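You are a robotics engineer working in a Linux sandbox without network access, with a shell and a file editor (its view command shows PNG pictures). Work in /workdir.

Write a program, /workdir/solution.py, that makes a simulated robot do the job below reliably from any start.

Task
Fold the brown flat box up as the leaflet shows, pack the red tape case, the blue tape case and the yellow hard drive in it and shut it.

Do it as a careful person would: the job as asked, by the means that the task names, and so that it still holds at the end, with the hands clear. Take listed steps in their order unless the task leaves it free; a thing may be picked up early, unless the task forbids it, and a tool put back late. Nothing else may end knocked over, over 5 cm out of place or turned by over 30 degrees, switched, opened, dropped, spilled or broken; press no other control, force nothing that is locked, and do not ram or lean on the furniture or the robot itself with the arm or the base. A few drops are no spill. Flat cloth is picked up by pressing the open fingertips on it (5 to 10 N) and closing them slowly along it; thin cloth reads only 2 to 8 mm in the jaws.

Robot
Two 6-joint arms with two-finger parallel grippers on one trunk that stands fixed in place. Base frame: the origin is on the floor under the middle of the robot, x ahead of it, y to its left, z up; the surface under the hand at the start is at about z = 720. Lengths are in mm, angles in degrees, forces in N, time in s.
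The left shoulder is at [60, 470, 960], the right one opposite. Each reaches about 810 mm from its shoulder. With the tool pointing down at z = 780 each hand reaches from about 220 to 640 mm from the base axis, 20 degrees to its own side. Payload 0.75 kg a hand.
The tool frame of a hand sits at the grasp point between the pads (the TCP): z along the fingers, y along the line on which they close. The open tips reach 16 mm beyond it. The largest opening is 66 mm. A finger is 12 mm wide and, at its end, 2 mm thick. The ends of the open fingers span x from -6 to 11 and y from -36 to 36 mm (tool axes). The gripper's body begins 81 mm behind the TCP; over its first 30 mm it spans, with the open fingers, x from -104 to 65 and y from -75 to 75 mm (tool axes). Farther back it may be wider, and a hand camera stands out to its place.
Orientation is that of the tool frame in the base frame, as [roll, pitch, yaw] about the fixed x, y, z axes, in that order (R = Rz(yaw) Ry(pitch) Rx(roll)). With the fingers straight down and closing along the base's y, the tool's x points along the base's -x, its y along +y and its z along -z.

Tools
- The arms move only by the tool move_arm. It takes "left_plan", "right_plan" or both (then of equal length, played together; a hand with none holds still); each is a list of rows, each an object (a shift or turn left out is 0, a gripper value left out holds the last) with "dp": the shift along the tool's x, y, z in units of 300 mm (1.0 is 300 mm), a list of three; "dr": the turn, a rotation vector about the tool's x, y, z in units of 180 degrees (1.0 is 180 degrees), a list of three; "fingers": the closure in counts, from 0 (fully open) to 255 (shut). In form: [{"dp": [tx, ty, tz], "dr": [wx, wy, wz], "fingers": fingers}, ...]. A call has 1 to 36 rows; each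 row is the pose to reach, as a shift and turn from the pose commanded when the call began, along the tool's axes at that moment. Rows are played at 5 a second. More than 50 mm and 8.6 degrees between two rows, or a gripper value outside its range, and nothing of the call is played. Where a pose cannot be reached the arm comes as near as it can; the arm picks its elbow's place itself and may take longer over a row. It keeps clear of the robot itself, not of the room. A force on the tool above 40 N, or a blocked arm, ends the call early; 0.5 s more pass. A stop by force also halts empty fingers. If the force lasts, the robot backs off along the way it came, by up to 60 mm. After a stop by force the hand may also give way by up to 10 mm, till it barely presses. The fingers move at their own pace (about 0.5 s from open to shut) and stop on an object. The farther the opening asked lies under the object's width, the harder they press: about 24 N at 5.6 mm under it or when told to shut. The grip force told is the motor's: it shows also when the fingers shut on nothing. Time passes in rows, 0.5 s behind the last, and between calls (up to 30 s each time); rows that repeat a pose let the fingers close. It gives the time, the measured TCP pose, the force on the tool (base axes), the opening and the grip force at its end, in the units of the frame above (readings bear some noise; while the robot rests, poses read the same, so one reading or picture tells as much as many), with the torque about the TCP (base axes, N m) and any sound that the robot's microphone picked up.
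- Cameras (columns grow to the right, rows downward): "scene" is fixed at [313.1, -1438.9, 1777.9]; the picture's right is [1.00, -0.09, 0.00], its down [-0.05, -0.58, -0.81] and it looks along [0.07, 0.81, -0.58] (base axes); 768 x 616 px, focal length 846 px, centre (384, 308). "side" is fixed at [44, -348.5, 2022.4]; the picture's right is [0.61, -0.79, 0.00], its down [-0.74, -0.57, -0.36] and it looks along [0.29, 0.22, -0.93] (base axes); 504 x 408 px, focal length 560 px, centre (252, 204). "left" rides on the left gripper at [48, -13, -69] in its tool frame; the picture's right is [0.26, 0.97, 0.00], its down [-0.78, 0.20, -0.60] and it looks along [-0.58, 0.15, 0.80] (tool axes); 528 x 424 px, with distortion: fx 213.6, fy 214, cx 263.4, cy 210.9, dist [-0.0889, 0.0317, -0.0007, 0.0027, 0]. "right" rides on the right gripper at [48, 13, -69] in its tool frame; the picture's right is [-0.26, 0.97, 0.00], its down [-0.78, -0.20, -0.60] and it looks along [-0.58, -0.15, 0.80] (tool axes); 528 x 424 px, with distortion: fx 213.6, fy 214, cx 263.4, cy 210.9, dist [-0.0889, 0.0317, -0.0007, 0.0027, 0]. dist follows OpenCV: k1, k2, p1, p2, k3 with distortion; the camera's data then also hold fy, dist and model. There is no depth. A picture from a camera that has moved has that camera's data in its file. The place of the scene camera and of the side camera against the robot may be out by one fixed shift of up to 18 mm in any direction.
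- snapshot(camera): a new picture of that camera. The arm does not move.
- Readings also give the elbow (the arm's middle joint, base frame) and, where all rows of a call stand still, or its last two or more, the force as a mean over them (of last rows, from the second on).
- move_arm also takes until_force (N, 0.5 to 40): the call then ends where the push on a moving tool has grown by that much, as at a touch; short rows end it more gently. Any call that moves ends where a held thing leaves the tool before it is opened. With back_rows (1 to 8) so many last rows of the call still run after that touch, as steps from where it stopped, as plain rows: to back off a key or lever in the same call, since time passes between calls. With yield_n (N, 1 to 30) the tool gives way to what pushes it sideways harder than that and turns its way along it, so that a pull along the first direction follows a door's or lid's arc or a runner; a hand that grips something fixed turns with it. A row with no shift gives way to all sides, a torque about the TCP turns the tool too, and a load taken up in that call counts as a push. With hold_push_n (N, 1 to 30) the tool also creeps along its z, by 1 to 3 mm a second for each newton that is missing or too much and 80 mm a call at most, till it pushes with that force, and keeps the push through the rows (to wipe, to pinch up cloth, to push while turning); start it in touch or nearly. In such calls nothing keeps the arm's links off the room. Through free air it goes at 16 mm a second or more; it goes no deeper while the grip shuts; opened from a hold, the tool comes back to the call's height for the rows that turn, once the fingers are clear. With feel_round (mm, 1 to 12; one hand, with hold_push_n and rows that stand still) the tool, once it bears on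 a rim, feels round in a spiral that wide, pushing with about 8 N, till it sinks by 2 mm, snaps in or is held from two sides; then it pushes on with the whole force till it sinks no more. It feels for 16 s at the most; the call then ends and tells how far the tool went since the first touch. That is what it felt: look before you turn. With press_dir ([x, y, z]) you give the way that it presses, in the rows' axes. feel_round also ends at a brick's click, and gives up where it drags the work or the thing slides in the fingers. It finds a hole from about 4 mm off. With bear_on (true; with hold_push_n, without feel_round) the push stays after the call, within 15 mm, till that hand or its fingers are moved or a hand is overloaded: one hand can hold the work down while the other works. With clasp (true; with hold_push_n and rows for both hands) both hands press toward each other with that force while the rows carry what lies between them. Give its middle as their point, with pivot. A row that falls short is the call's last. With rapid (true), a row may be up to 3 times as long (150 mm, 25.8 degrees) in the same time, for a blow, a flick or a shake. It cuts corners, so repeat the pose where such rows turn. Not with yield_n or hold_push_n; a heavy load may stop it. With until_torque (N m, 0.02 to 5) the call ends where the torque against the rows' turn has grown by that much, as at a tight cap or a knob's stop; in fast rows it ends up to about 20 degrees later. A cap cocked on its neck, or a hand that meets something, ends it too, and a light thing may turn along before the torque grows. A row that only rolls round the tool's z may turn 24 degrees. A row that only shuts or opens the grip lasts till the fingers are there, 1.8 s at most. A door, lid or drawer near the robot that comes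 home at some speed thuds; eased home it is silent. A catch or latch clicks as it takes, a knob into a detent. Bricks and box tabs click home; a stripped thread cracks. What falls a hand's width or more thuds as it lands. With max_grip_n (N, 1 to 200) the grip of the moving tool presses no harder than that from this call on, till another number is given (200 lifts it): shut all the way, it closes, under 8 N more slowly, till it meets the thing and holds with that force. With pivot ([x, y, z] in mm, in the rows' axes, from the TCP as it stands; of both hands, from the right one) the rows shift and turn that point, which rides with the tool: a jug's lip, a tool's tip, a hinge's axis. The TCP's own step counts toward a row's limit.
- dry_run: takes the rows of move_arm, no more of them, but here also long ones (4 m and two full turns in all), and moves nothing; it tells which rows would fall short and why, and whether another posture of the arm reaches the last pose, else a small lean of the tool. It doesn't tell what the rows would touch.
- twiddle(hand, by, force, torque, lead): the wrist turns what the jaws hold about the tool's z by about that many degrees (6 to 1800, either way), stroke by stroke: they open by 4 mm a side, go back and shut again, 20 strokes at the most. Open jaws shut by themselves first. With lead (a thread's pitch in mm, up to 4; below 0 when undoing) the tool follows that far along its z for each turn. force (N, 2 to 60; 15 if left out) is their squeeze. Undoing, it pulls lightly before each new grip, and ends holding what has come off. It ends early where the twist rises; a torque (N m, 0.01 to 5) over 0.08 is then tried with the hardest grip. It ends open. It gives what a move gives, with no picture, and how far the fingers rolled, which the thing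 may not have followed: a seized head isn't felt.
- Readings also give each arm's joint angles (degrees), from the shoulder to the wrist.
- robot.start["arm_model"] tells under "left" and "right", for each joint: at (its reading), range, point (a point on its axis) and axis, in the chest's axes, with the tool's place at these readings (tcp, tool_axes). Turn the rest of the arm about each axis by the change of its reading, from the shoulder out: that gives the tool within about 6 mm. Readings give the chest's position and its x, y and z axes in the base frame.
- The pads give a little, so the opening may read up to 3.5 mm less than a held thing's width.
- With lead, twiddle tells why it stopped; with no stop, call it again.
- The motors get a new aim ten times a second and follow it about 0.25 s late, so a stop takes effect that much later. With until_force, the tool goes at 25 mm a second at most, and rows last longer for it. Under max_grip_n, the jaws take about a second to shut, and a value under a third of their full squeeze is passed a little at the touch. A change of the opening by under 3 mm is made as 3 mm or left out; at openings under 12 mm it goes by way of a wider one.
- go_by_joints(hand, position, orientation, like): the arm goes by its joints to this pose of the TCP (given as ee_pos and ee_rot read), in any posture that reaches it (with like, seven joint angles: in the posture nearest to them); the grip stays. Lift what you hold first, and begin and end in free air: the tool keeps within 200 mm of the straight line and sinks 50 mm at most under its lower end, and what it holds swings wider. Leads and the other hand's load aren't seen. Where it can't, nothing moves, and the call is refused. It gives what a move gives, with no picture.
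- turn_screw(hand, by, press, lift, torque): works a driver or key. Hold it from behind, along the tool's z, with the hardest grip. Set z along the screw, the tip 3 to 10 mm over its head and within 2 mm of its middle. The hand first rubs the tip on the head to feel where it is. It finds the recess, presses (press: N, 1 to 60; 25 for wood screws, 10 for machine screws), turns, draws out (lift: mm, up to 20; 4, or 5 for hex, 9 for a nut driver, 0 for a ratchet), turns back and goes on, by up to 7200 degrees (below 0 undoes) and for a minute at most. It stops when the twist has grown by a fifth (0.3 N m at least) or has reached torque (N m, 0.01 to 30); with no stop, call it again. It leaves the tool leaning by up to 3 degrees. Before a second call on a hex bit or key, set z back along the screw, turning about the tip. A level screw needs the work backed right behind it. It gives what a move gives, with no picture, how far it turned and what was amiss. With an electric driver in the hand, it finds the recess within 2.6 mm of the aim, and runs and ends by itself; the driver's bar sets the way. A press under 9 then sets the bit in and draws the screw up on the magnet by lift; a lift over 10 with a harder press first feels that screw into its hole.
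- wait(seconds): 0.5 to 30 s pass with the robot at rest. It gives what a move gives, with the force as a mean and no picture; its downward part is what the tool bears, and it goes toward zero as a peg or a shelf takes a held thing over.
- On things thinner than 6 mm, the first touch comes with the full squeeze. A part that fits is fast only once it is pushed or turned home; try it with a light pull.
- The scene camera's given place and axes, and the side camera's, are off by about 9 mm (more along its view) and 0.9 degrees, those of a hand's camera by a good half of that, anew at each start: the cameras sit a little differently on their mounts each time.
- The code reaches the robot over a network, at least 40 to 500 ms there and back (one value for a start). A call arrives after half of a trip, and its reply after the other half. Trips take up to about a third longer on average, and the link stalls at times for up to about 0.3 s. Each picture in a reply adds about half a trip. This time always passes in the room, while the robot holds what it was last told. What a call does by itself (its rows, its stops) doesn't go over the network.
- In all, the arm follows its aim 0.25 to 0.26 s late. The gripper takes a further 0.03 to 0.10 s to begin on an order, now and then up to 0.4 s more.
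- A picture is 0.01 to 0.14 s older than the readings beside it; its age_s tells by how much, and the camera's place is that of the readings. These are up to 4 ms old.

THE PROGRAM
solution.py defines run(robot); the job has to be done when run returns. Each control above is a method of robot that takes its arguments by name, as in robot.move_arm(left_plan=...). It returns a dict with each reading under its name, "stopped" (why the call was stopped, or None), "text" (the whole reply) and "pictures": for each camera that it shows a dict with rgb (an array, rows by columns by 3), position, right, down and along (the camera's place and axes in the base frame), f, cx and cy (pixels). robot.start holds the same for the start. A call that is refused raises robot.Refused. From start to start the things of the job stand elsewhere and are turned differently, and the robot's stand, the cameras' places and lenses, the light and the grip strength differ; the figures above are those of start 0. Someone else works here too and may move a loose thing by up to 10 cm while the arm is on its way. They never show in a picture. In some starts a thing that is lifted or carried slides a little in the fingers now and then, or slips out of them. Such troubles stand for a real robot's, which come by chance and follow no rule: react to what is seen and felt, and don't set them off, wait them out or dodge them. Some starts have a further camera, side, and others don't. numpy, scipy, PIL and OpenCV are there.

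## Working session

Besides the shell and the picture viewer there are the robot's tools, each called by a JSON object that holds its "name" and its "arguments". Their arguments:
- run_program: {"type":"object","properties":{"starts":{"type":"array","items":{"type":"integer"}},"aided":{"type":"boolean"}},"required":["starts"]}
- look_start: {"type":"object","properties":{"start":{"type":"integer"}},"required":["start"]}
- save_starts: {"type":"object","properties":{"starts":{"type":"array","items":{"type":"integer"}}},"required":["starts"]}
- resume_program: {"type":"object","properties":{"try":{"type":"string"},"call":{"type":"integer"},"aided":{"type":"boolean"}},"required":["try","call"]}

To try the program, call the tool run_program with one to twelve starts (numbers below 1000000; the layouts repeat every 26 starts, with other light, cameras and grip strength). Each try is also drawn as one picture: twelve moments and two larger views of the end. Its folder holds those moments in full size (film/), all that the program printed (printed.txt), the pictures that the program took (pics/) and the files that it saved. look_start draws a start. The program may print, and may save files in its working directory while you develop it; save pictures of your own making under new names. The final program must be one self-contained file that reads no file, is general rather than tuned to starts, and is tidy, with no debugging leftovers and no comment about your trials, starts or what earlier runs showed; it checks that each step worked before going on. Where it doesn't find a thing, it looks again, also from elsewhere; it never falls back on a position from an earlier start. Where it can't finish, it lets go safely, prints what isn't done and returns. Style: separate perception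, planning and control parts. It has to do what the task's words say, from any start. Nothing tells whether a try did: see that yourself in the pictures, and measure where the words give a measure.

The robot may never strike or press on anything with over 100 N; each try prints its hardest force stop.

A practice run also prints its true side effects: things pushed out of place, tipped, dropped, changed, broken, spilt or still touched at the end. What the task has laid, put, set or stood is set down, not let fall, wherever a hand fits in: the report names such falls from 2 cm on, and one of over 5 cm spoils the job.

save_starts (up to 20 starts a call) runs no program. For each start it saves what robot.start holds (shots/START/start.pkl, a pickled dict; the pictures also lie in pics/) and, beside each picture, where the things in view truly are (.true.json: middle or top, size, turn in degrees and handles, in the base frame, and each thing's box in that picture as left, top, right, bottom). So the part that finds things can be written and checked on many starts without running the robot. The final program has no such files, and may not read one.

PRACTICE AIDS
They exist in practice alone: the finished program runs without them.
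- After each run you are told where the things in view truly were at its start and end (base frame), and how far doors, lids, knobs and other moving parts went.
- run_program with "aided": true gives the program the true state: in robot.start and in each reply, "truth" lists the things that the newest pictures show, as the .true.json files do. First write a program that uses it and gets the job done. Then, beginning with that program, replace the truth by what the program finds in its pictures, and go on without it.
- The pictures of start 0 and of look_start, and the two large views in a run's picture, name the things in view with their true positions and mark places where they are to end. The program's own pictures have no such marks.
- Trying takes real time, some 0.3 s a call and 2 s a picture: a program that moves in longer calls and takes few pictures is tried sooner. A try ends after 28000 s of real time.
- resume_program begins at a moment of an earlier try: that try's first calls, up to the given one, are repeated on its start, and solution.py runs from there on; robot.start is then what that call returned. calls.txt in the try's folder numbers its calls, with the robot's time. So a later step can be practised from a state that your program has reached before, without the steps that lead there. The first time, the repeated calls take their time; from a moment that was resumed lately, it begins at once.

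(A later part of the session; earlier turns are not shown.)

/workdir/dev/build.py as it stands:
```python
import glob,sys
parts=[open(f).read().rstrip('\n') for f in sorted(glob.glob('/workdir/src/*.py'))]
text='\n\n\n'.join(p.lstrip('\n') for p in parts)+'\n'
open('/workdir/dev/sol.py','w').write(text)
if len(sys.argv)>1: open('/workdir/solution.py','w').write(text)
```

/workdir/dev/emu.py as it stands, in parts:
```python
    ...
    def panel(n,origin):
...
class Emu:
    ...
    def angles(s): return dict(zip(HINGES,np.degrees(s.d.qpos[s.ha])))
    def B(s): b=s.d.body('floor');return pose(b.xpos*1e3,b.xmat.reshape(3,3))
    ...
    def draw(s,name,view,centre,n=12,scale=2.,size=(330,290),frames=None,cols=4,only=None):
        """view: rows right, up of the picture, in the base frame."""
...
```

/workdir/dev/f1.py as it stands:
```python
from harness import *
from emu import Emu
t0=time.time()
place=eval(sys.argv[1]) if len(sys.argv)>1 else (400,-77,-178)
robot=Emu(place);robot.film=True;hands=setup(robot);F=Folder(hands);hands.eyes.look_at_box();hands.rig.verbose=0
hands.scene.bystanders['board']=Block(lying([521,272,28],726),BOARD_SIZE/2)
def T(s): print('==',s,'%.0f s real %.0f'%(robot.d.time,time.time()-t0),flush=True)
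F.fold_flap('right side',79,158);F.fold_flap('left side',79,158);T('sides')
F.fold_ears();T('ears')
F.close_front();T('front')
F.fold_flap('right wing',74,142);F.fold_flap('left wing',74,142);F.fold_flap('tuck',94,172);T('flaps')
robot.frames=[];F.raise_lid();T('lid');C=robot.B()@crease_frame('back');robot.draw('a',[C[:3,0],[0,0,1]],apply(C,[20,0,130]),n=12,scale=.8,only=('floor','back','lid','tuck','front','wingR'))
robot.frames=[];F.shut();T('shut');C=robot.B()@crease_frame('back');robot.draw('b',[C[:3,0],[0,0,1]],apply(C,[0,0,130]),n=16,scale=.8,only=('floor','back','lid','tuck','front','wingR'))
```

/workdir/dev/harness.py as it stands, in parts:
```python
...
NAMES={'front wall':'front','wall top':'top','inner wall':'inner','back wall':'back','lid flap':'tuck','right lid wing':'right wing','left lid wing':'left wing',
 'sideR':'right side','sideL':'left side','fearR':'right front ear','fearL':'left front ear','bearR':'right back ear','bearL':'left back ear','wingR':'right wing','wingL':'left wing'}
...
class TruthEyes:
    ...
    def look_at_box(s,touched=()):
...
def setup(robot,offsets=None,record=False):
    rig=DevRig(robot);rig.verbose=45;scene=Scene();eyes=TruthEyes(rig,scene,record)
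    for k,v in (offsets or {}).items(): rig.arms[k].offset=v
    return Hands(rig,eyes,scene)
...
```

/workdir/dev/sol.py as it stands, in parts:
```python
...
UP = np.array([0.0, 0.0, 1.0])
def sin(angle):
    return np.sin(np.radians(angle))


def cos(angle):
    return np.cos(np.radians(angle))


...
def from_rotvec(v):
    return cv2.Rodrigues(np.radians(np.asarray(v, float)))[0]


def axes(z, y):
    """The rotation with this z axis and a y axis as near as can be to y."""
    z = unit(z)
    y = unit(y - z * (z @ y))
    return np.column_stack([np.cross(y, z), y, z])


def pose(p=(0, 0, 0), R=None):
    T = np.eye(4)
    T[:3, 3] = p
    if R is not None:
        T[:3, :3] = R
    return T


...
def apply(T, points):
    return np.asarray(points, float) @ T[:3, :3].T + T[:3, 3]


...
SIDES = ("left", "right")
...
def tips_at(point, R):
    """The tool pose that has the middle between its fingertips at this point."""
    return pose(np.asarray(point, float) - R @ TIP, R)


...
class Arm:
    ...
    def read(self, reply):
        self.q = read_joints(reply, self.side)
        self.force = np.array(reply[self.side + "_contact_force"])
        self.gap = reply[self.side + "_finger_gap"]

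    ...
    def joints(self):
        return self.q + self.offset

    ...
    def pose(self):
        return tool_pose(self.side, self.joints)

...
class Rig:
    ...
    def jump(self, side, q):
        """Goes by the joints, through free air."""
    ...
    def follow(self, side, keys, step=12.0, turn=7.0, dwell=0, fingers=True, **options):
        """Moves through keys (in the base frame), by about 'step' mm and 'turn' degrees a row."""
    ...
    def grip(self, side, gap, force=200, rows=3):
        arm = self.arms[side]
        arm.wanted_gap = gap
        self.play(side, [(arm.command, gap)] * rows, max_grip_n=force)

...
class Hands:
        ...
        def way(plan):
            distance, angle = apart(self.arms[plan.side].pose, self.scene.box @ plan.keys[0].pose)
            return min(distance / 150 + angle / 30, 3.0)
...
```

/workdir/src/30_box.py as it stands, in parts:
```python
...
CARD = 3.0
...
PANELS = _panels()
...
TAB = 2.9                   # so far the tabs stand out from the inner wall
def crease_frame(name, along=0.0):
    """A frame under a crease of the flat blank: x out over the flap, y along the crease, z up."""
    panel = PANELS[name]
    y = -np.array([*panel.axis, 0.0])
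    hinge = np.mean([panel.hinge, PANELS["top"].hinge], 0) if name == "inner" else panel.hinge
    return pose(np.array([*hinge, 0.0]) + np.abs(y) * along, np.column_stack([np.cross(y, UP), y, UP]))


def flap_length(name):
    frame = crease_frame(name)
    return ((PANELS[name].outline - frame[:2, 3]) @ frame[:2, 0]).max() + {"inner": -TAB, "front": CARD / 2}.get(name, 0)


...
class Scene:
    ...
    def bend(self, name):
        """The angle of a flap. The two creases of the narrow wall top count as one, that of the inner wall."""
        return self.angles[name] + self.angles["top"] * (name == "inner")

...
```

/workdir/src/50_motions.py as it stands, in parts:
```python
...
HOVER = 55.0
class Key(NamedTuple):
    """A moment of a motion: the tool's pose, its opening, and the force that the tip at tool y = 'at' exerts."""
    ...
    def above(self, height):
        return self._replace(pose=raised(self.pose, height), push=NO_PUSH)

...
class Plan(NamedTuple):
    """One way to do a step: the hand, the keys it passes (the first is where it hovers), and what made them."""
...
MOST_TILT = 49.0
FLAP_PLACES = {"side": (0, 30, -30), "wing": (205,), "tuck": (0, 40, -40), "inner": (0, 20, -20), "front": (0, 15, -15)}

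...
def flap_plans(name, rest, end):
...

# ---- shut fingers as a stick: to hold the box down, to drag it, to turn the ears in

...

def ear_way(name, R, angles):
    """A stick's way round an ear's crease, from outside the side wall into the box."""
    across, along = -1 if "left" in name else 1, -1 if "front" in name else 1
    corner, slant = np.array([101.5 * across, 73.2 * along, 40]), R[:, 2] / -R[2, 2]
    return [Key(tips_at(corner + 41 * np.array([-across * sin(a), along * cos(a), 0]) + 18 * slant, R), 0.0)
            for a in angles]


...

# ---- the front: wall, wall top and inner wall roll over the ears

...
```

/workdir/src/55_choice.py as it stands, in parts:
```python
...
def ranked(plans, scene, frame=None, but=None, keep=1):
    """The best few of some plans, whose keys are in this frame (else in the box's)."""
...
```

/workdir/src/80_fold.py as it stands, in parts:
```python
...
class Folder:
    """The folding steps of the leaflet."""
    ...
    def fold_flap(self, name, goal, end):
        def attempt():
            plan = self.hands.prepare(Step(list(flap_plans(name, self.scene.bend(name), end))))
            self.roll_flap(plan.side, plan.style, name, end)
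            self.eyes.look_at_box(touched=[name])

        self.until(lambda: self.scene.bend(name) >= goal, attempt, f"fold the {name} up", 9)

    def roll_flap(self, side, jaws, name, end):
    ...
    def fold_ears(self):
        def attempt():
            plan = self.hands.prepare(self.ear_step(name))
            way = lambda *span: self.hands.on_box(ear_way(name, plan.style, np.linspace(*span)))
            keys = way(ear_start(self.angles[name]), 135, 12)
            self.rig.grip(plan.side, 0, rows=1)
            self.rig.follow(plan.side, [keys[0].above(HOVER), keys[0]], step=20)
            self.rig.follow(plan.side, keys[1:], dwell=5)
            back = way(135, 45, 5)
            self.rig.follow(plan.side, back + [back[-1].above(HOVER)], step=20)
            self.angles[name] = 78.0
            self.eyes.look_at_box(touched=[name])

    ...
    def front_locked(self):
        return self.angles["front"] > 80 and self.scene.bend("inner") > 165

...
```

```bash
cd /workdir
python3 - <<'E'
def sub(f,a,b):
    s=open(f).read();assert s.count(a)==1,(f,a,s.count(a));open(f,'w').write(s.replace(a,b))
f='src/50_motions.py'
s=open(f).read()
a=s.index('def ear_way(');b=s.index('# ---- the front: wall')
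s=s[:a]+'''# ---- an ear: jaws astride it turn with it. They push it low down, or the side wall would tip and jam it

EAR_GAP, EAR_END = 24.0, 133.0


def ear_way(name, style, angles):
    across, along = -1 if "left" in name else 1, -1 if "front" in name else 1
    (lean, flip), keys = style, []
    outward = lambda angle: np.array([across * cos(angle), along * sin(angle), 0])
    for angle in angles:
        R = lean @ axes(-UP, flip * outward(min(angle, 11 + 0.75 * angle)))
        outer = np.array([101.5 * across, 73.2 * along, 9 + 6 * abs(R[2, 0])]) + 42 * outward(angle + 90) + 1.5 * outward(angle)
        keys.append(Key(tips_at(outer - flip * R[:, 1] * EAR_GAP / 2, R), EAR_GAP))
    return keys


def ear_plans(name, rest):
    across, along = -1 if "left" in name else 1, -1 if "front" in name else 1
    for tilt, slant, flip in itertools.product((0, 15, 26, 35), (0, 30, -12), (1, -1)):
        lean = from_rotvec(tilt * np.cross(UP, [across * sin(slant), along * cos(slant), 0]))
        keys = ear_way(name, (lean, flip), np.linspace(rest - 14, EAR_END, 5))
        for side in SIDES if tilt or not slant else ():
            yield Plan(side, [keys[0].above(HOVER + 10), *keys, keys[2].above(HOVER + 10)], tilt / 10 + abs(slant) / 20, (lean, flip))


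'''+s[b:]
s=s.replace("to hold the box down, to drag it, to turn the ears in","to hold the box down, to drag it, to shut the lid")
open(f,'w').write(s)
f='src/80_fold.py'
s=open(f).read()
a=s.index('            keys = way(ear_start');b=s.index('            self.angles[name] = 78.0')
s=s[:a]+'''            keys = way(self.angles[name] - 14, EAR_END, 14)
            self.rig.grip(plan.side, EAR_GAP, rows=1)
            self.rig.follow(plan.side, [keys[0].above(HOVER + 10), keys[0].above(15)], step=20)
            self.rig.follow(plan.side, keys, dwell=10)
            back = way(EAR_END, 62, 5)
            self.rig.follow(plan.side, back + [back[-1].above(HOVER + 10)], step=20)
'''+s[b:]
open(f,'w').write(s)
E
python3 dev/build.py; cd dev; timeout 550 python3 f1.py 2>&1 | cut -c1-200 | tail -n +8
```

```text
== sides 122 s real 13
87 look box [369, -110] -176.5 rbe=74
95 look box [368, -110] -176.5 lbe=75
119 look box [408, -90] 163.6 rfe=74
144 look box [407, -49] -176.3 lfe=76
== ears 251 s real 40
167 look box [403, -79] -155.4 to=8
177 look box [409, -88] -155.3 
187 look box [411, -92] -155.4 in=3
195 look box [411, -97] -155.6 to=16
the inner: the right arm was stopped: force limit in row 14
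203 look box [413, -105] -156.0 to=20
211 look box [417, -115] -155.8 to=25
219 look box [421, -126] -155.1 to=28
227 look box [426, -137] -154.5 
235 look box [430, -146] -154.2 
Traceback (most recent call last):
  File "/workdir/dev/f1.py", line 10, in <module>
    F.close_front();T('front')
    ~~~~~~~~~~~~~^^
  File "/workdir/dev/sol.py", line 1289, in close_front
    self.until(self.front_locked, attempt, "lock the front wall", 5)
    ~~~~~~~~~~^^^^^^^^^^^^^^^^^^^^^^^^^^^^^^^^^^^^^^^^^^^^^^^^^^^^^^
  File "/workdir/dev/sol.py", line 1197, in until
    attempt()
    ~~~~~~~^^
  File "/workdir/dev/sol.py", line 1280, in attempt
    self.fold_flap("inner", 50, 125)
    ~~~~~~~~~~~~~~^^^^^^^^^^^^^^^^^^
  File "/workdir/dev/sol.py", line 1212, in fold_flap
    self.until(lambda: self.scene.bend(name) >= goal, attempt, f"fold the {name} up", 9)
    ~~~~~~~~~~^^^^^^^^^^^^^^^^^^^^^^^^^^^^^^^^^^^^^^^^^^^^^^^^^^^^^^^^^^^^^^^^^^^^^^^^^^
  File "/workdir/dev/sol.py", line 1202, in until
    raise Stuck(f"could not {what}")
sol.Stuck: could not fold the inner up
```

```bash
cd /workdir; python3 - <<'E'
def sub(f,a,b):
    s=open(f).read();assert s.count(a)==1,(f,a,s.count(a));open(f,'w').write(s.replace(a,b))
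f='src/30_box.py'
sub(f,'''    hinge = np.mean([panel.hinge, PANELS["top"].hinge], 0) if name == "inner" else panel.hinge
    return pose(np.array([*hinge, 0.0])''','''    return pose(np.array([*panel.hinge, 0.0])''')
sub(f,'''    frame = crease_frame(name)
    return ((PANELS[name].outline - frame[:2, 3]) @ frame[:2, 0]).max() + {"inner": -TAB, "front": CARD / 2}.get(name, 0)''','''    """From a crease to the edge by which its flap is taken. The front is taken by the bent wall top."""
    frame = crease_frame(name)
    outline = PANELS["inner" if name == "top" else name].outline
    return ((outline - frame[:2, 3]) @ frame[:2, 0]).max() + {"top": -TAB, "front": CARD / 2}.get(name, 0)''')
sub(f,'''that of the inner wall."""
        return self.angles[name] + self.angles["top"] * (name == "inner")''','''"""
        return self.angles[name] + self.angles["inner"] * (name == "top")''')
sub(f,'count as one, """','count as one."""')
sub('src/50_motions.py','"inner": (0, 20, -20)','"top": (0, 20, -20)')
sub('src/80_fold.py','fold_flap("inner", 50, 125)','fold_flap("top", 50, 125)')
sub('src/80_fold.py','bend("inner")','bend("top")')
E
python3 dev/build.py; cd dev; cat > f2.py <<'E'
from harness import *
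from emu import Emu
EM={v:k for k,v in NAMES.items() if k[-1] in 'RL'}
def trial(name,rest,place,side='right',mu=.9,kc=1.5,err=(0,0,0),end=158,film=None,verbose=0):
    n=EM.get(name,name);A={n:rest}
    if name=='front': A['top']=60
    robot=Emu(place,mu=mu,kc=kc,angles=A);robot.film=True;hands=setup(robot);F=Folder(hands);hands.rig.verbose=verbose;hands.eyes.look_at_box()
    plans=[p for p in flap_plans(name,rest,end) if p.side==side];c=ranked(plans,hands.scene)[0]
    if c.room<0: return 'unreachable    '
    hands.rig.jump(side,c.joints[0]);robot.frames=[]
    B0=hands.scene.box;C=B0@c.plan.style.crease;hands.scene.box=pose(C[:3,0]*err[0]+UP*err[1])@B0;hands.scene.angles[name]=rest+err[2]
    import io,contextlib
    with contextlib.redirect_stdout(sys.stdout if verbose else io.StringIO()) as o:
        try: F.roll_flap(side,c.plan.style,name,end);tag=''
        except Mishap as e: tag='!'
    if not verbose and 'the ' in o.getvalue(): tag+='?'
    if film: robot.draw(film,[C[:3,0],[0,0,1]],apply(C,[0,0,40]),n=20,cols=5,size=(280,220),scale=2,only=('floor','lid','front','inner',n))
    return '%3.0f>%3.0f%s d%2.0f F%2.0f'%(max(f[3][n] for f in robot.frames),robot.angles()[n],tag,np.linalg.norm((robot.B()-B0)[:2,3]),robot.peak)
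def job(a): return trial(a[0],a[1],a[2],**a[3])
def table(cases,rests,variants=(dict(),dict(mu=.7),dict(kc=1.9),dict(err=(2,1,3)),dict(err=(-2,-1,-3)))):
    import multiprocessing as mp
    with mp.Pool(2) as pool:
        for name,place,kw0 in cases:
            for rest in rests: print('%-10s %2d'%(name,rest),' | '.join(pool.map(job,[(name,rest,place,{**kw,**kw0}) for kw in variants],1)),flush=True)
CASES=(('right side',(430,-150,180),{}),('left side',(380,-200,180),{}),('tuck',(420,-100,180),dict(end=172)),('top',(403,-79,-155),dict(end=125)),('top',(373,-235,174),dict(end=125)),('top',(360,-100,180),dict(end=125,side='left')))
if __name__=='__main__': table(CASES,(0,12,20,35,50))
E
time python3 f2.py
```

```text
right side  0  47> 20 d12 F31 |  45> 19 d17 F30 |  47> 20 d12 F31 |  43> 18 d 9 F30 |  47> 20 d12 F33
right side 12  76> 38 d 3 F23 |  73> 36 d 3 F24 |  76> 38 d 4 F23 |  74> 37 d 6 F24 |  51> 22 d 6 F33
right side 20  90> 47 d 2 F23 |  89> 46 d 2 F25 |  90> 47 d 1 F23 |  87> 45 d 3 F22 |  92> 48 d 2 F24
right side 35 105> 56 d 3 F21 | 105> 56 d 2 F20 | 105> 56 d 3 F26 | 104> 55 d 3 F20 | 106> 57 d 2 F23
right side 50 145> 81 d 3 F27 | 145> 81 d 2 F27 | 144> 80 d 3 F28 | 144> 80 d 3 F25 | 146> 81 d 2 F29
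left side   0  46> 19 d10 F24 |  39> 15 d 9 F27 |  46> 20 d 9 F24 |  43> 18 d 4 F22 |  46> 20 d11 F24
left side  12  60> 30 d 8 F29 |  50> 22 d 6 F29 |  60> 30 d 9 F29 |  58> 28 d11 F28 |  48> 21 d 7 F24
left side  20  68> 33 d16 F29 |  55> 26 d14 F29 |  69> 34 d16 F29 |  65> 32 d15 F31 |  70> 35 d12 F30
left side  35 106> 56 d 2 F34 | 103> 55 d 1 F34 |  92> 48 d 6 F34 | 107> 57 d 2 F33 | 103> 55 d 1 F30
left side  50 144> 80 d 3 F32 | 144> 80 d 3 F33 | 143> 80 d 3 F32 | 143> 80 d 2 F29 | 145> 81 d 4 F36
tuck        0  47> 20 d 6 F32 |  44> 18 d 6 F32 |  45> 19 d 6 F33 |  44> 18 d 4 F30 |  47> 20 d12 F33
tuck       12  87> 45 d 5 F22 |  83> 42 d 9 F22 |  88> 46 d10 F22 |  88> 46 d 4 F29 |  51> 23 d10 F35
tuck       20 unreachable     | unreachable     | unreachable     | unreachable     | unreachable    
tuck       35 unreachable     | unreachable     | unreachable     | unreachable     | unreachable    
tuck       50 164> 93 d 2 F23 | 163> 92 d 2 F24 | 163> 92 d 2 F24 | 163> 92 d 4 F23 | 167> 95 d 3 F24
top         0  31> 10 d12 F23 |  30> 10 d 8 F23 |  26>  8 d13 F23 |  29>  9 d13 F25 |  29> 10 d 8 F28
top        12  45> 19 d 4 F29 |  46> 20 d 4 F29 |  46> 20 d 5 F29 |  47> 20 d 3 F33 |  35> 13 d 3 F23
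top        20  67> 32 d 1 F29 |  52> 24 d 7 F30 |  55> 26 d 6 F30 |  59> 28 d 6 F34 |  67> 32 d 1 F30
top        35  87> 45 d 1 F29 |  85> 43 d 3 F25 |  87> 45 d 4 F29 |  87> 45 d 3 F35 |  88> 46 d 4 F29
top        50 101> 53 d 3 F34 | 101> 53 d 3 F34 |  99> 52 d 1 F35 | 117> 63 d 2 F31 | 102> 54 d 4 F36
top         0  35> 13 d 8 F25 |  29>  9 d 8 F23 |  33> 11 d12 F25 |  24>  7 d 7 F26 |  29> 11 d13 F27
top        12  45> 20 d 9 F29 |  42> 17 d 9 F29 |  45> 20 d 6 F29 |  46> 20 d 8 F34 |  35> 12 d 3 F24
top        20  51> 23 d11 F30 |  51> 23 d11 F30 |  56> 25 d10 F30 |  53> 25 d 9 F33 |  56> 26 d 8 F30
top        35  87> 45 d 3 F35 |  85> 44 d 2 F35 |  86> 44 d12 F35 |  87> 45 d 3 F34 |  87> 45 d 3 F31
top        50 100> 53 d 2 F33 | 100> 53 d 2 F33 |  99> 52 d 2 F33 | 116> 63 d 0 F31 | 101> 53 d 3 F38
top         0 unreachable     | unreachable     | unreachable     | unreachable     | unreachable    
top        12 unreachable     | unreachable     | unreachable     | unreachable     | unreachable    
top        20 unreachable     | unreachable     | unreachable     | unreachable     | unreachable    
top        35 unreachable     | unreachable     | unreachable     | unreachable     | unreachable    
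top        50 unreachable     | unreachable     | unreachable     | unreachable     | unreachable    
real	2m5.384s
user	3m30.501s
sys	0m0.171s
```

```bash
cd /workdir; wc -l src/* dev/*.py; ls runs
```

```text
    23 src/00_head.py
   131 src/10_geometry.py
   118 src/20_arms.py
   109 src/30_box.py
   293 src/50_motions.py
   171 src/55_choice.py
   177 src/60_control.py
   136 src/70_hands.py
   184 src/80_fold.py
    52 dev/box.py
     5 dev/build.py
    63 dev/calib.py
    19 dev/cam.py
    27 dev/clear.py
   101 dev/ctl.py
    11 dev/e1.py
    31 dev/e2.py
    26 dev/e3.py
    44 dev/e4.py
    32 dev/e5.py
    23 dev/e6.py
   127 dev/emu.py
    75 dev/exp.py
    13 dev/f1.py
    26 dev/f2.py
    24 dev/f3.py
    10 dev/f4.py
    66 dev/fit0.py
    36 dev/fit1.py
    16 dev/fit2.py
    15 dev/fit3.py
    30 dev/fit4.py
    27 dev/fit5.py
    74 dev/harness.py
    61 dev/kin.py
    15 dev/layouts.py
    14 dev/m1.py
     5 dev/m2.py
    20 dev/m3.py
    11 dev/mont.py
    55 dev/see.py
    49 dev/skills.py
  1356 dev/sol.py
    15 dev/t_find.py
    24 dev/t_leaf.py
    12 dev/t_ortho.py
    20 dev/t_sag.py
     9 dev/t_vary.py
  3981 total
003_start20
004_start20
005_start20
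006_start20
007_start17
008_start17
009_start17
010_start17
011_start17
012_start17
013_start17
014_start17
015_start17
016_start17
017_start17
018_start17
019_start17
020_start17
021_start17
022_start17
023_start17
024_start17
025_start17
026_start17
027_start17
028_start17
029_start17
030_start17
```

```bash
cd /workdir; cat src/00_head.py src/10_geometry.py src/20_arms.py src/30_box.py
```

```text
"""Folds a flat mailer box up, packs three things in it and shuts it, with two soft arms.

The file has five parts: models (geometry, arms, box), perception, planning, control, and the job.
Lengths are in mm, angles in degrees, forces in N.
"""
import itertools
from dataclasses import dataclass, field, replace
from typing import NamedTuple

import cv2
import numpy as np
from scipy.ndimage import map_coordinates
from scipy.optimize import least_squares
from scipy.spatial import cKDTree
from scipy.spatial.transform import Rotation


class Mishap(Exception):
    """A step did not go as planned; it may be tried again after a fresh look."""


class Stuck(Exception):
    """The job cannot go on."""
# ======================================================================================================
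# Models: geometry
# ======================================================================================================

TABLE = 720.0
UP = np.array([0.0, 0.0, 1.0])


def sin(angle):
    return np.sin(np.radians(angle))


def cos(angle):
    return np.cos(np.radians(angle))


def atan2(y, x):
    return np.degrees(np.arctan2(y, x))


def wrap(angle, period=360.0):
    return (angle + period / 2) % period - period / 2


def heading(angle):
    return np.array([cos(angle), sin(angle)])


def unit(v):
    return np.asarray(v, float) / np.linalg.norm(v)


def rx(a):
    c, s = cos(a), sin(a)
    return np.array([[1, 0, 0], [0, c, -s], [0, s, c]])


def ry(a):
    c, s = cos(a), sin(a)
    return np.array([[c, 0, s], [0, 1, 0], [-s, 0, c]])


def rz(a):
    c, s = cos(a), sin(a)
    return np.array([[c, -s, 0], [s, c, 0], [0, 0, 1]])


def rotvec(R):
    return np.degrees(Rotation.from_matrix(R).as_rotvec())


def from_rotvec(v):
    return cv2.Rodrigues(np.radians(np.asarray(v, float)))[0]


def axes(z, y):
    """The rotation with this z axis and a y axis as near as can be to y."""
    z = unit(z)
    y = unit(y - z * (z @ y))
    return np.column_stack([np.cross(y, z), y, z])


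def pose(p=(0, 0, 0), R=None):
    T = np.eye(4)
    T[:3, 3] = p
    if R is not None:
        T[:3, :3] = R
    return T


def inv(T):
    return pose(-T[:3, :3].T @ T[:3, 3], T[:3, :3].T)


def apply(T, points):
    return np.asarray(points, float) @ T[:3, :3].T + T[:3, 3]


def shift_of(x):
    """The pose for six numbers: a shift and a rotation vector."""
    return pose(x[:3], from_rotvec(x[3:6]))


def numbers_of(T):
    return np.concatenate([T[:3, 3], rotvec(T[:3, :3])])


def blend(A, B, t):
    return pose(A[:3, 3] + (B[:3, 3] - A[:3, 3]) * t, A[:3, :3] @ from_rotvec(rotvec(A[:3, :3].T @ B[:3, :3]) * t))


def apart(A, B):
    """Distance and angle between two poses."""
    cosine = (np.sum(A[:3, :3] * B[:3, :3]) - 1) / 2
    return np.linalg.norm(A[:3, 3] - B[:3, 3]), np.degrees(np.arccos(np.clip(cosine, -1, 1)))


def raised(T, height):
    return pose(UP * height) @ T


def lying(place, z=TABLE):
    """The pose of something that lies level at a place (x, y, yaw)."""
    return pose([place[0], place[1], z], rz(place[2]))


def place_of(T):
    return np.array([T[0, 3], T[1, 3], atan2(T[1, 0], T[0, 0])])


def grid(xs, ys, zs):
    return np.array(list(itertools.product(xs, ys, zs)), float)


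def inside(polygon, points):
    x, y = points[..., 0], points[..., 1]
    hit = np.zeros(x.shape, bool)
    for (x0, y0), (x1, y1) in zip(polygon, np.roll(polygon, -1, 0)):
        if y0 != y1:
            hit ^= ((y0 > y) != (y1 > y)) & (x < x0 + (y - y0) * (x1 - x0) / (y1 - y0))
    return hit


class Block(NamedTuple):
    """A cuboid: the pose of its middle and its half sizes."""
    pose: np.ndarray
    half: np.ndarray

    def distance(self, points):
        d = np.abs((points - self.pose[:3, 3]) @ self.pose[:3, :3]) - self.half
        return np.linalg.norm(np.maximum(d, 0), axis=-1) + np.minimum(d.max(-1), 0)
# ======================================================================================================
# Models: the arms
# ======================================================================================================

SIDES = ("left", "right")
OTHER = {"left": "right", "right": "left"}
MIRROR = {"left": -1.0, "right": 1.0}
SHOULDER = {side: np.array([60.0, -470.0 * MIRROR[side], 960.0]) for side in SIDES}
UPPER_ARM = np.array([60.0, 0.0, 300.0])
FOREARM, HAND = 300.0, 199.8
JOINT_RANGE = np.array([[-175, 175], [-104, 70], [2, 178], [-175, 175], [-105, 126], [-175, 175]], float)
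STAND = Block(pose([-30, 0, 800]), np.array([212.0, 660.0, 32.0]))
OPEN = 66.0
TIP = np.array([2.5, 0.0, 16.0])        # midway between the fingertips, in the tool frame
DOWN = np.diag([-1.0, 1.0, -1.0])


def chain(side, q):
    """Elbow, wrist and tool pose at these joint angles."""
    m = MIRROR[side]
    R = rz(m * q[0]) @ ry(q[1])
    elbow = SHOULDER[side] + R @ UPPER_ARM
    R = R @ ry(q[2])
    wrist = elbow + R[:, 2] * FOREARM
    R = R @ rz(m * q[3]) @ ry(q[4]) @ rz(m * q[5])
    return elbow, wrist, pose(wrist + R[:, 2] * HAND, R)


def tool_pose(side, q):
    return chain(side, q)[2]


def joints_for(side, T, near=None):
    """Joint angles for a tool pose, with the elbow up and the wrist nearest to 'near'; None out of reach."""
    m = MIRROR[side]
    wrist = T[:3, 3] - T[:3, 2] * HAND - SHOULDER[side]
    upper, crook = np.linalg.norm(UPPER_ARM), atan2(UPPER_ARM[0], UPPER_ARM[2])
    c = (wrist @ wrist - upper ** 2 - FOREARM ** 2) / (2 * upper * FOREARM)
    if abs(c) > 1:
        return None
    bend = np.degrees(np.arccos(c))
    q1 = atan2(wrist[1], wrist[0])
    q2 = atan2(np.hypot(wrist[0], wrist[1]), wrist[2]) - atan2(FOREARM * sin(bend), upper + FOREARM * c) - crook
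    q3 = bend + crook
    M = (rz(q1) @ ry(q2 + q3)).T @ T[:3, :3]
    q4, q5, q6 = atan2(M[1, 2], M[0, 2]), np.degrees(np.arccos(np.clip(M[2, 2], -1, 1))), atan2(M[2, 1], -M[2, 0])
    q = np.array([m * q1, q2, q3, m * q4, q5, m * q6])
    if near is None:
        return q
    flipped = q * [1, 1, 1, 1, -1, 1] + [0, 0, 0, 180, 0, 180]
    return near + min((wrap(q - near), wrap(flipped - near)), key=lambda step: np.abs(step).sum())


def jacobian(side, q, point):
    """How far a point of the tool moves for a degree of each joint."""
    here = apply(tool_pose(side, q), point)
    return np.array([apply(tool_pose(side, q + step), point) - here for step in np.eye(6) * 1e-3]).T * 1e3


def tips_at(point, R):
    """The tool pose that has the middle between its fingertips at this point."""
    return pose(np.asarray(point, float) - R @ TIP, R)


def finger_outline(back):
    """Extent of a finger so far behind its tip: from and to along x, inner and outer face along y."""
    depths = [0, 66, 72, 88]
    return (np.interp(back, depths, [-3.5, -27, -19, -19]), np.interp(back, depths, [8.5, 29, 19, 19]),
            0.078 * back, min(1.6 + 0.42 * back, 26.0))


def _finger_skin():
    points = []
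    for back in (0, 10, 22, 36, 52, 66, 88):
        low, high, inner, outer = finger_outline(back)
        points.append(grid((low, high), (inner, outer), [TIP[2] - back]))
    return np.vstack(points)


def _palm_skin(side):
    camera = grid((-13, 13), (-13, 13), (-10, 12)) + [52, 13 * MIRROR[side], -76]
    return np.vstack([grid((-20, 20), np.linspace(-75, 75, 7), (-73, -100)), grid((-40, 28), (-24, 24), (-90, -135)),
                      grid((-65, -85, -105), (-23, 0, 23), (-100, -140)), grid([-116], (-23, 23), (-112, -125)),
                      grid((-28, 28), (-28, 28), (-165, -200, -225)), camera])


FINGER_SKIN = _finger_skin()
PALM_SKIN = {side: _palm_skin(side) for side in SIDES}
LINK_RADIUS = 38.0


class ArmShape(NamedTuple):
    """Points on the skin of the fingers and of the palm, and points along the middle of the links."""
    fingers: np.ndarray
    palm: np.ndarray
    links: np.ndarray

    @classmethod
    def at(cls, side, q, gap):
        elbow, wrist, T = chain(side, q)
        finger = FINGER_SKIN + [0, gap / 2, 0]
        links = np.vstack([np.linspace(SHOULDER[side], elbow, 7)[2:], np.linspace(elbow, wrist, 9)[1:]])
        return cls(apply(T, np.vstack([finger, finger * [1, -1, 1]])), apply(T, PALM_SKIN[side]), links)

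    @classmethod
    def joined(cls, shapes):
        return cls(*(np.vstack(part) for part in zip(*shapes)))

    @property
    def hand(self):
        return np.vstack([self.fingers, self.palm])

    def distance_to_block(self, block):
        return min(block.distance(self.hand).min(), block.distance(self.links).min() - LINK_RADIUS)

    def distance_to_arm(self, other):
        parts = lambda shape: ((shape.hand, 2.0), (shape.links, LINK_RADIUS))
        return min(cKDTree(a).query(b)[0].min() - ra - rb for a, ra in parts(self) for b, rb in parts(other))
# ======================================================================================================
# Models: the box and the scene
# ======================================================================================================

CARD = 3.0


class Panel(NamedTuple):
    """A panel of the blank, in the box's frame: origin under the floor's middle, y toward the lid."""
    parent: str
    hinge: tuple            # a point of its crease
    axis: tuple             # folding up turns it about this direction
    outline: np.ndarray     # anticlockwise, as it lies in the flat blank


def _panels():
    mirrored = lambda half: [(-x, y) for x, y in reversed(half)]
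    whole = lambda half: np.array(half + mirrored(half), float)
    panels = {
        "floor": Panel("", (0, 0), (1, 0), whole([(101.5, -76.5), (101.5, 76.5)])),
        "front": Panel("floor", (0, -76.5), (-1, 0), whole([(102.8, -119.4), (102.8, -76.5)])),
        "top": Panel("front", (0, -119.4), (-1, 0), whole([(99.1, -126.3), (99.5, -119.4)])),
        "inner": Panel("top", (0, -126.3), (-1, 0), whole([(39.5, -167), (40, -169.9), (73, -169.9), (73.5, -167),
                                                           (96.3, -167), (99.1, -126.3)])),
        "back": Panel("floor", (0, 76.5), (1, 0), whole([(102.8, 76.5), (102.8, 119.6)])),
        "lid": Panel("back", (0, 119.6), (1, 0), whole([(97, 119.6), (97, 262.5)])),
        "tuck": Panel("lid", (0, 262.5), (1, 0), whole([(92.5, 262.5), (81, 299.2)])),
    }
    side = [(101.5, -73.2), (145, -73.2), (145, 73.2), (101.5, 73.2)]
    front_ear = [(105, -73.2), (105, -128.7), (132.8, -128.7), (143.1, -109), (143.1, -73.2)]
    back_ear = [(105, 73.2), (143.1, 73.2), (143.1, 104.7), (133.2, 124.7), (105, 124.7)]
    wing = [(97, 125.5), (104.5, 127.6), (111.2, 131.8), (117.6, 138.6), (123.3, 147.1), (128.4, 156),
            (132.6, 165.6), (132.6, 244.1), (97, 257.8)]
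    for sign, name in ((1, "right"), (-1, "left")):
        own = lambda half: np.array(half if sign > 0 else mirrored(half), float)
        panels[name + " side"] = Panel("floor", (sign * 101.5, 0), (0, -sign), own(side))
        panels[name + " front ear"] = Panel(name + " side", (0, -73.2), (-1, 0), own(front_ear))
        panels[name + " back ear"] = Panel(name + " side", (0, 73.2), (1, 0), own(back_ear))
        panels[name + " wing"] = Panel("lid", (sign * 97, 0), (0, -sign), own(wing))
    return panels


PANELS = _panels()
CREASES = [name for name in PANELS if name != "floor"]
EARS = [name for name in PANELS if name.endswith("ear")]
WALL = 44.5                 # height of the standing walls
TAB = 2.9                   # so far the tabs stand out from the inner wall


def crease_frame(name, along=0.0):
    """A frame under a crease of the flat blank: x out over the flap, y along the crease, z up."""
    panel = PANELS[name]
    y = -np.array([*panel.axis, 0.0])
    return pose(np.array([*panel.hinge, 0.0]) + np.abs(y) * along, np.column_stack([np.cross(y, UP), y, UP]))


def flap_length(name):
    """From a crease to the edge by which its flap is taken. The front is taken by the bent wall top."""
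    frame = crease_frame(name)
    outline = PANELS["inner" if name == "top" else name].outline
    return ((outline - frame[:2, 3]) @ frame[:2, 0]).max() + {"top": -TAB, "front": CARD / 2}.get(name, 0)


def panel_poses(angles):
    """For each panel, the move that takes it from the flat blank to where it is folded."""
    poses = {"floor": np.eye(4)}
    for name in CREASES:
        panel = PANELS[name]
        point = np.array([*panel.hinge, CARD / 2])
        R = from_rotvec(np.array([*panel.axis, 0.0]) * angles[name])
        poses[name] = poses[panel.parent] @ pose(point - R @ point, R)
    return poses


ITEM_SIZES = {"red tape case": (79.0, 54.0, 16.0), "blue tape case": (79.0, 54.0, 16.0),
              "yellow hard drive": (90.0, 48.0, 16.0)}
BOARD_SIZE = np.array([140.0, 260.0, 12.0])


def item_block(name, foot):
    """The block of an item, from the pose of the middle of its underside."""
    half = np.array(ITEM_SIZES[name]) / 2
    return Block(foot @ pose(UP * half[2]), half)


@dataclass
class Scene:
    """What is known of the things on the table."""
    box: np.ndarray = field(default_factory=lambda: np.eye(4))
    angles: dict = field(default_factory=lambda: dict.fromkeys(CREASES, 0.0))
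    items: dict = field(default_factory=dict)       # name: pose of the middle of its underside
    packed: list = field(default_factory=list)
    bystanders: dict = field(default_factory=dict)  # name: block of something that has to stay where it is

    def bend(self, name):
        """The angle of a flap. The two creases of the narrow wall top count as one."""
        return self.angles[name] + self.angles["inner"] * (name == "top")

    def panel_blocks(self):
        blocks = {}
        for name, T in panel_poses(self.angles).items():
            low, high = PANELS[name].outline.min(0), PANELS[name].outline.max(0)
            blocks[name] = Block(self.box @ T @ pose([*(low + high) / 2, CARD / 2]),
                                 np.array([*(high - low) / 2, CARD / 2]))
        return blocks

    def obstacles(self, but=None):
        loose = [item_block(name, T) for name, T in self.items.items() if name not in self.packed and name != but]
        return [*self.bystanders.values(), *loose]
```

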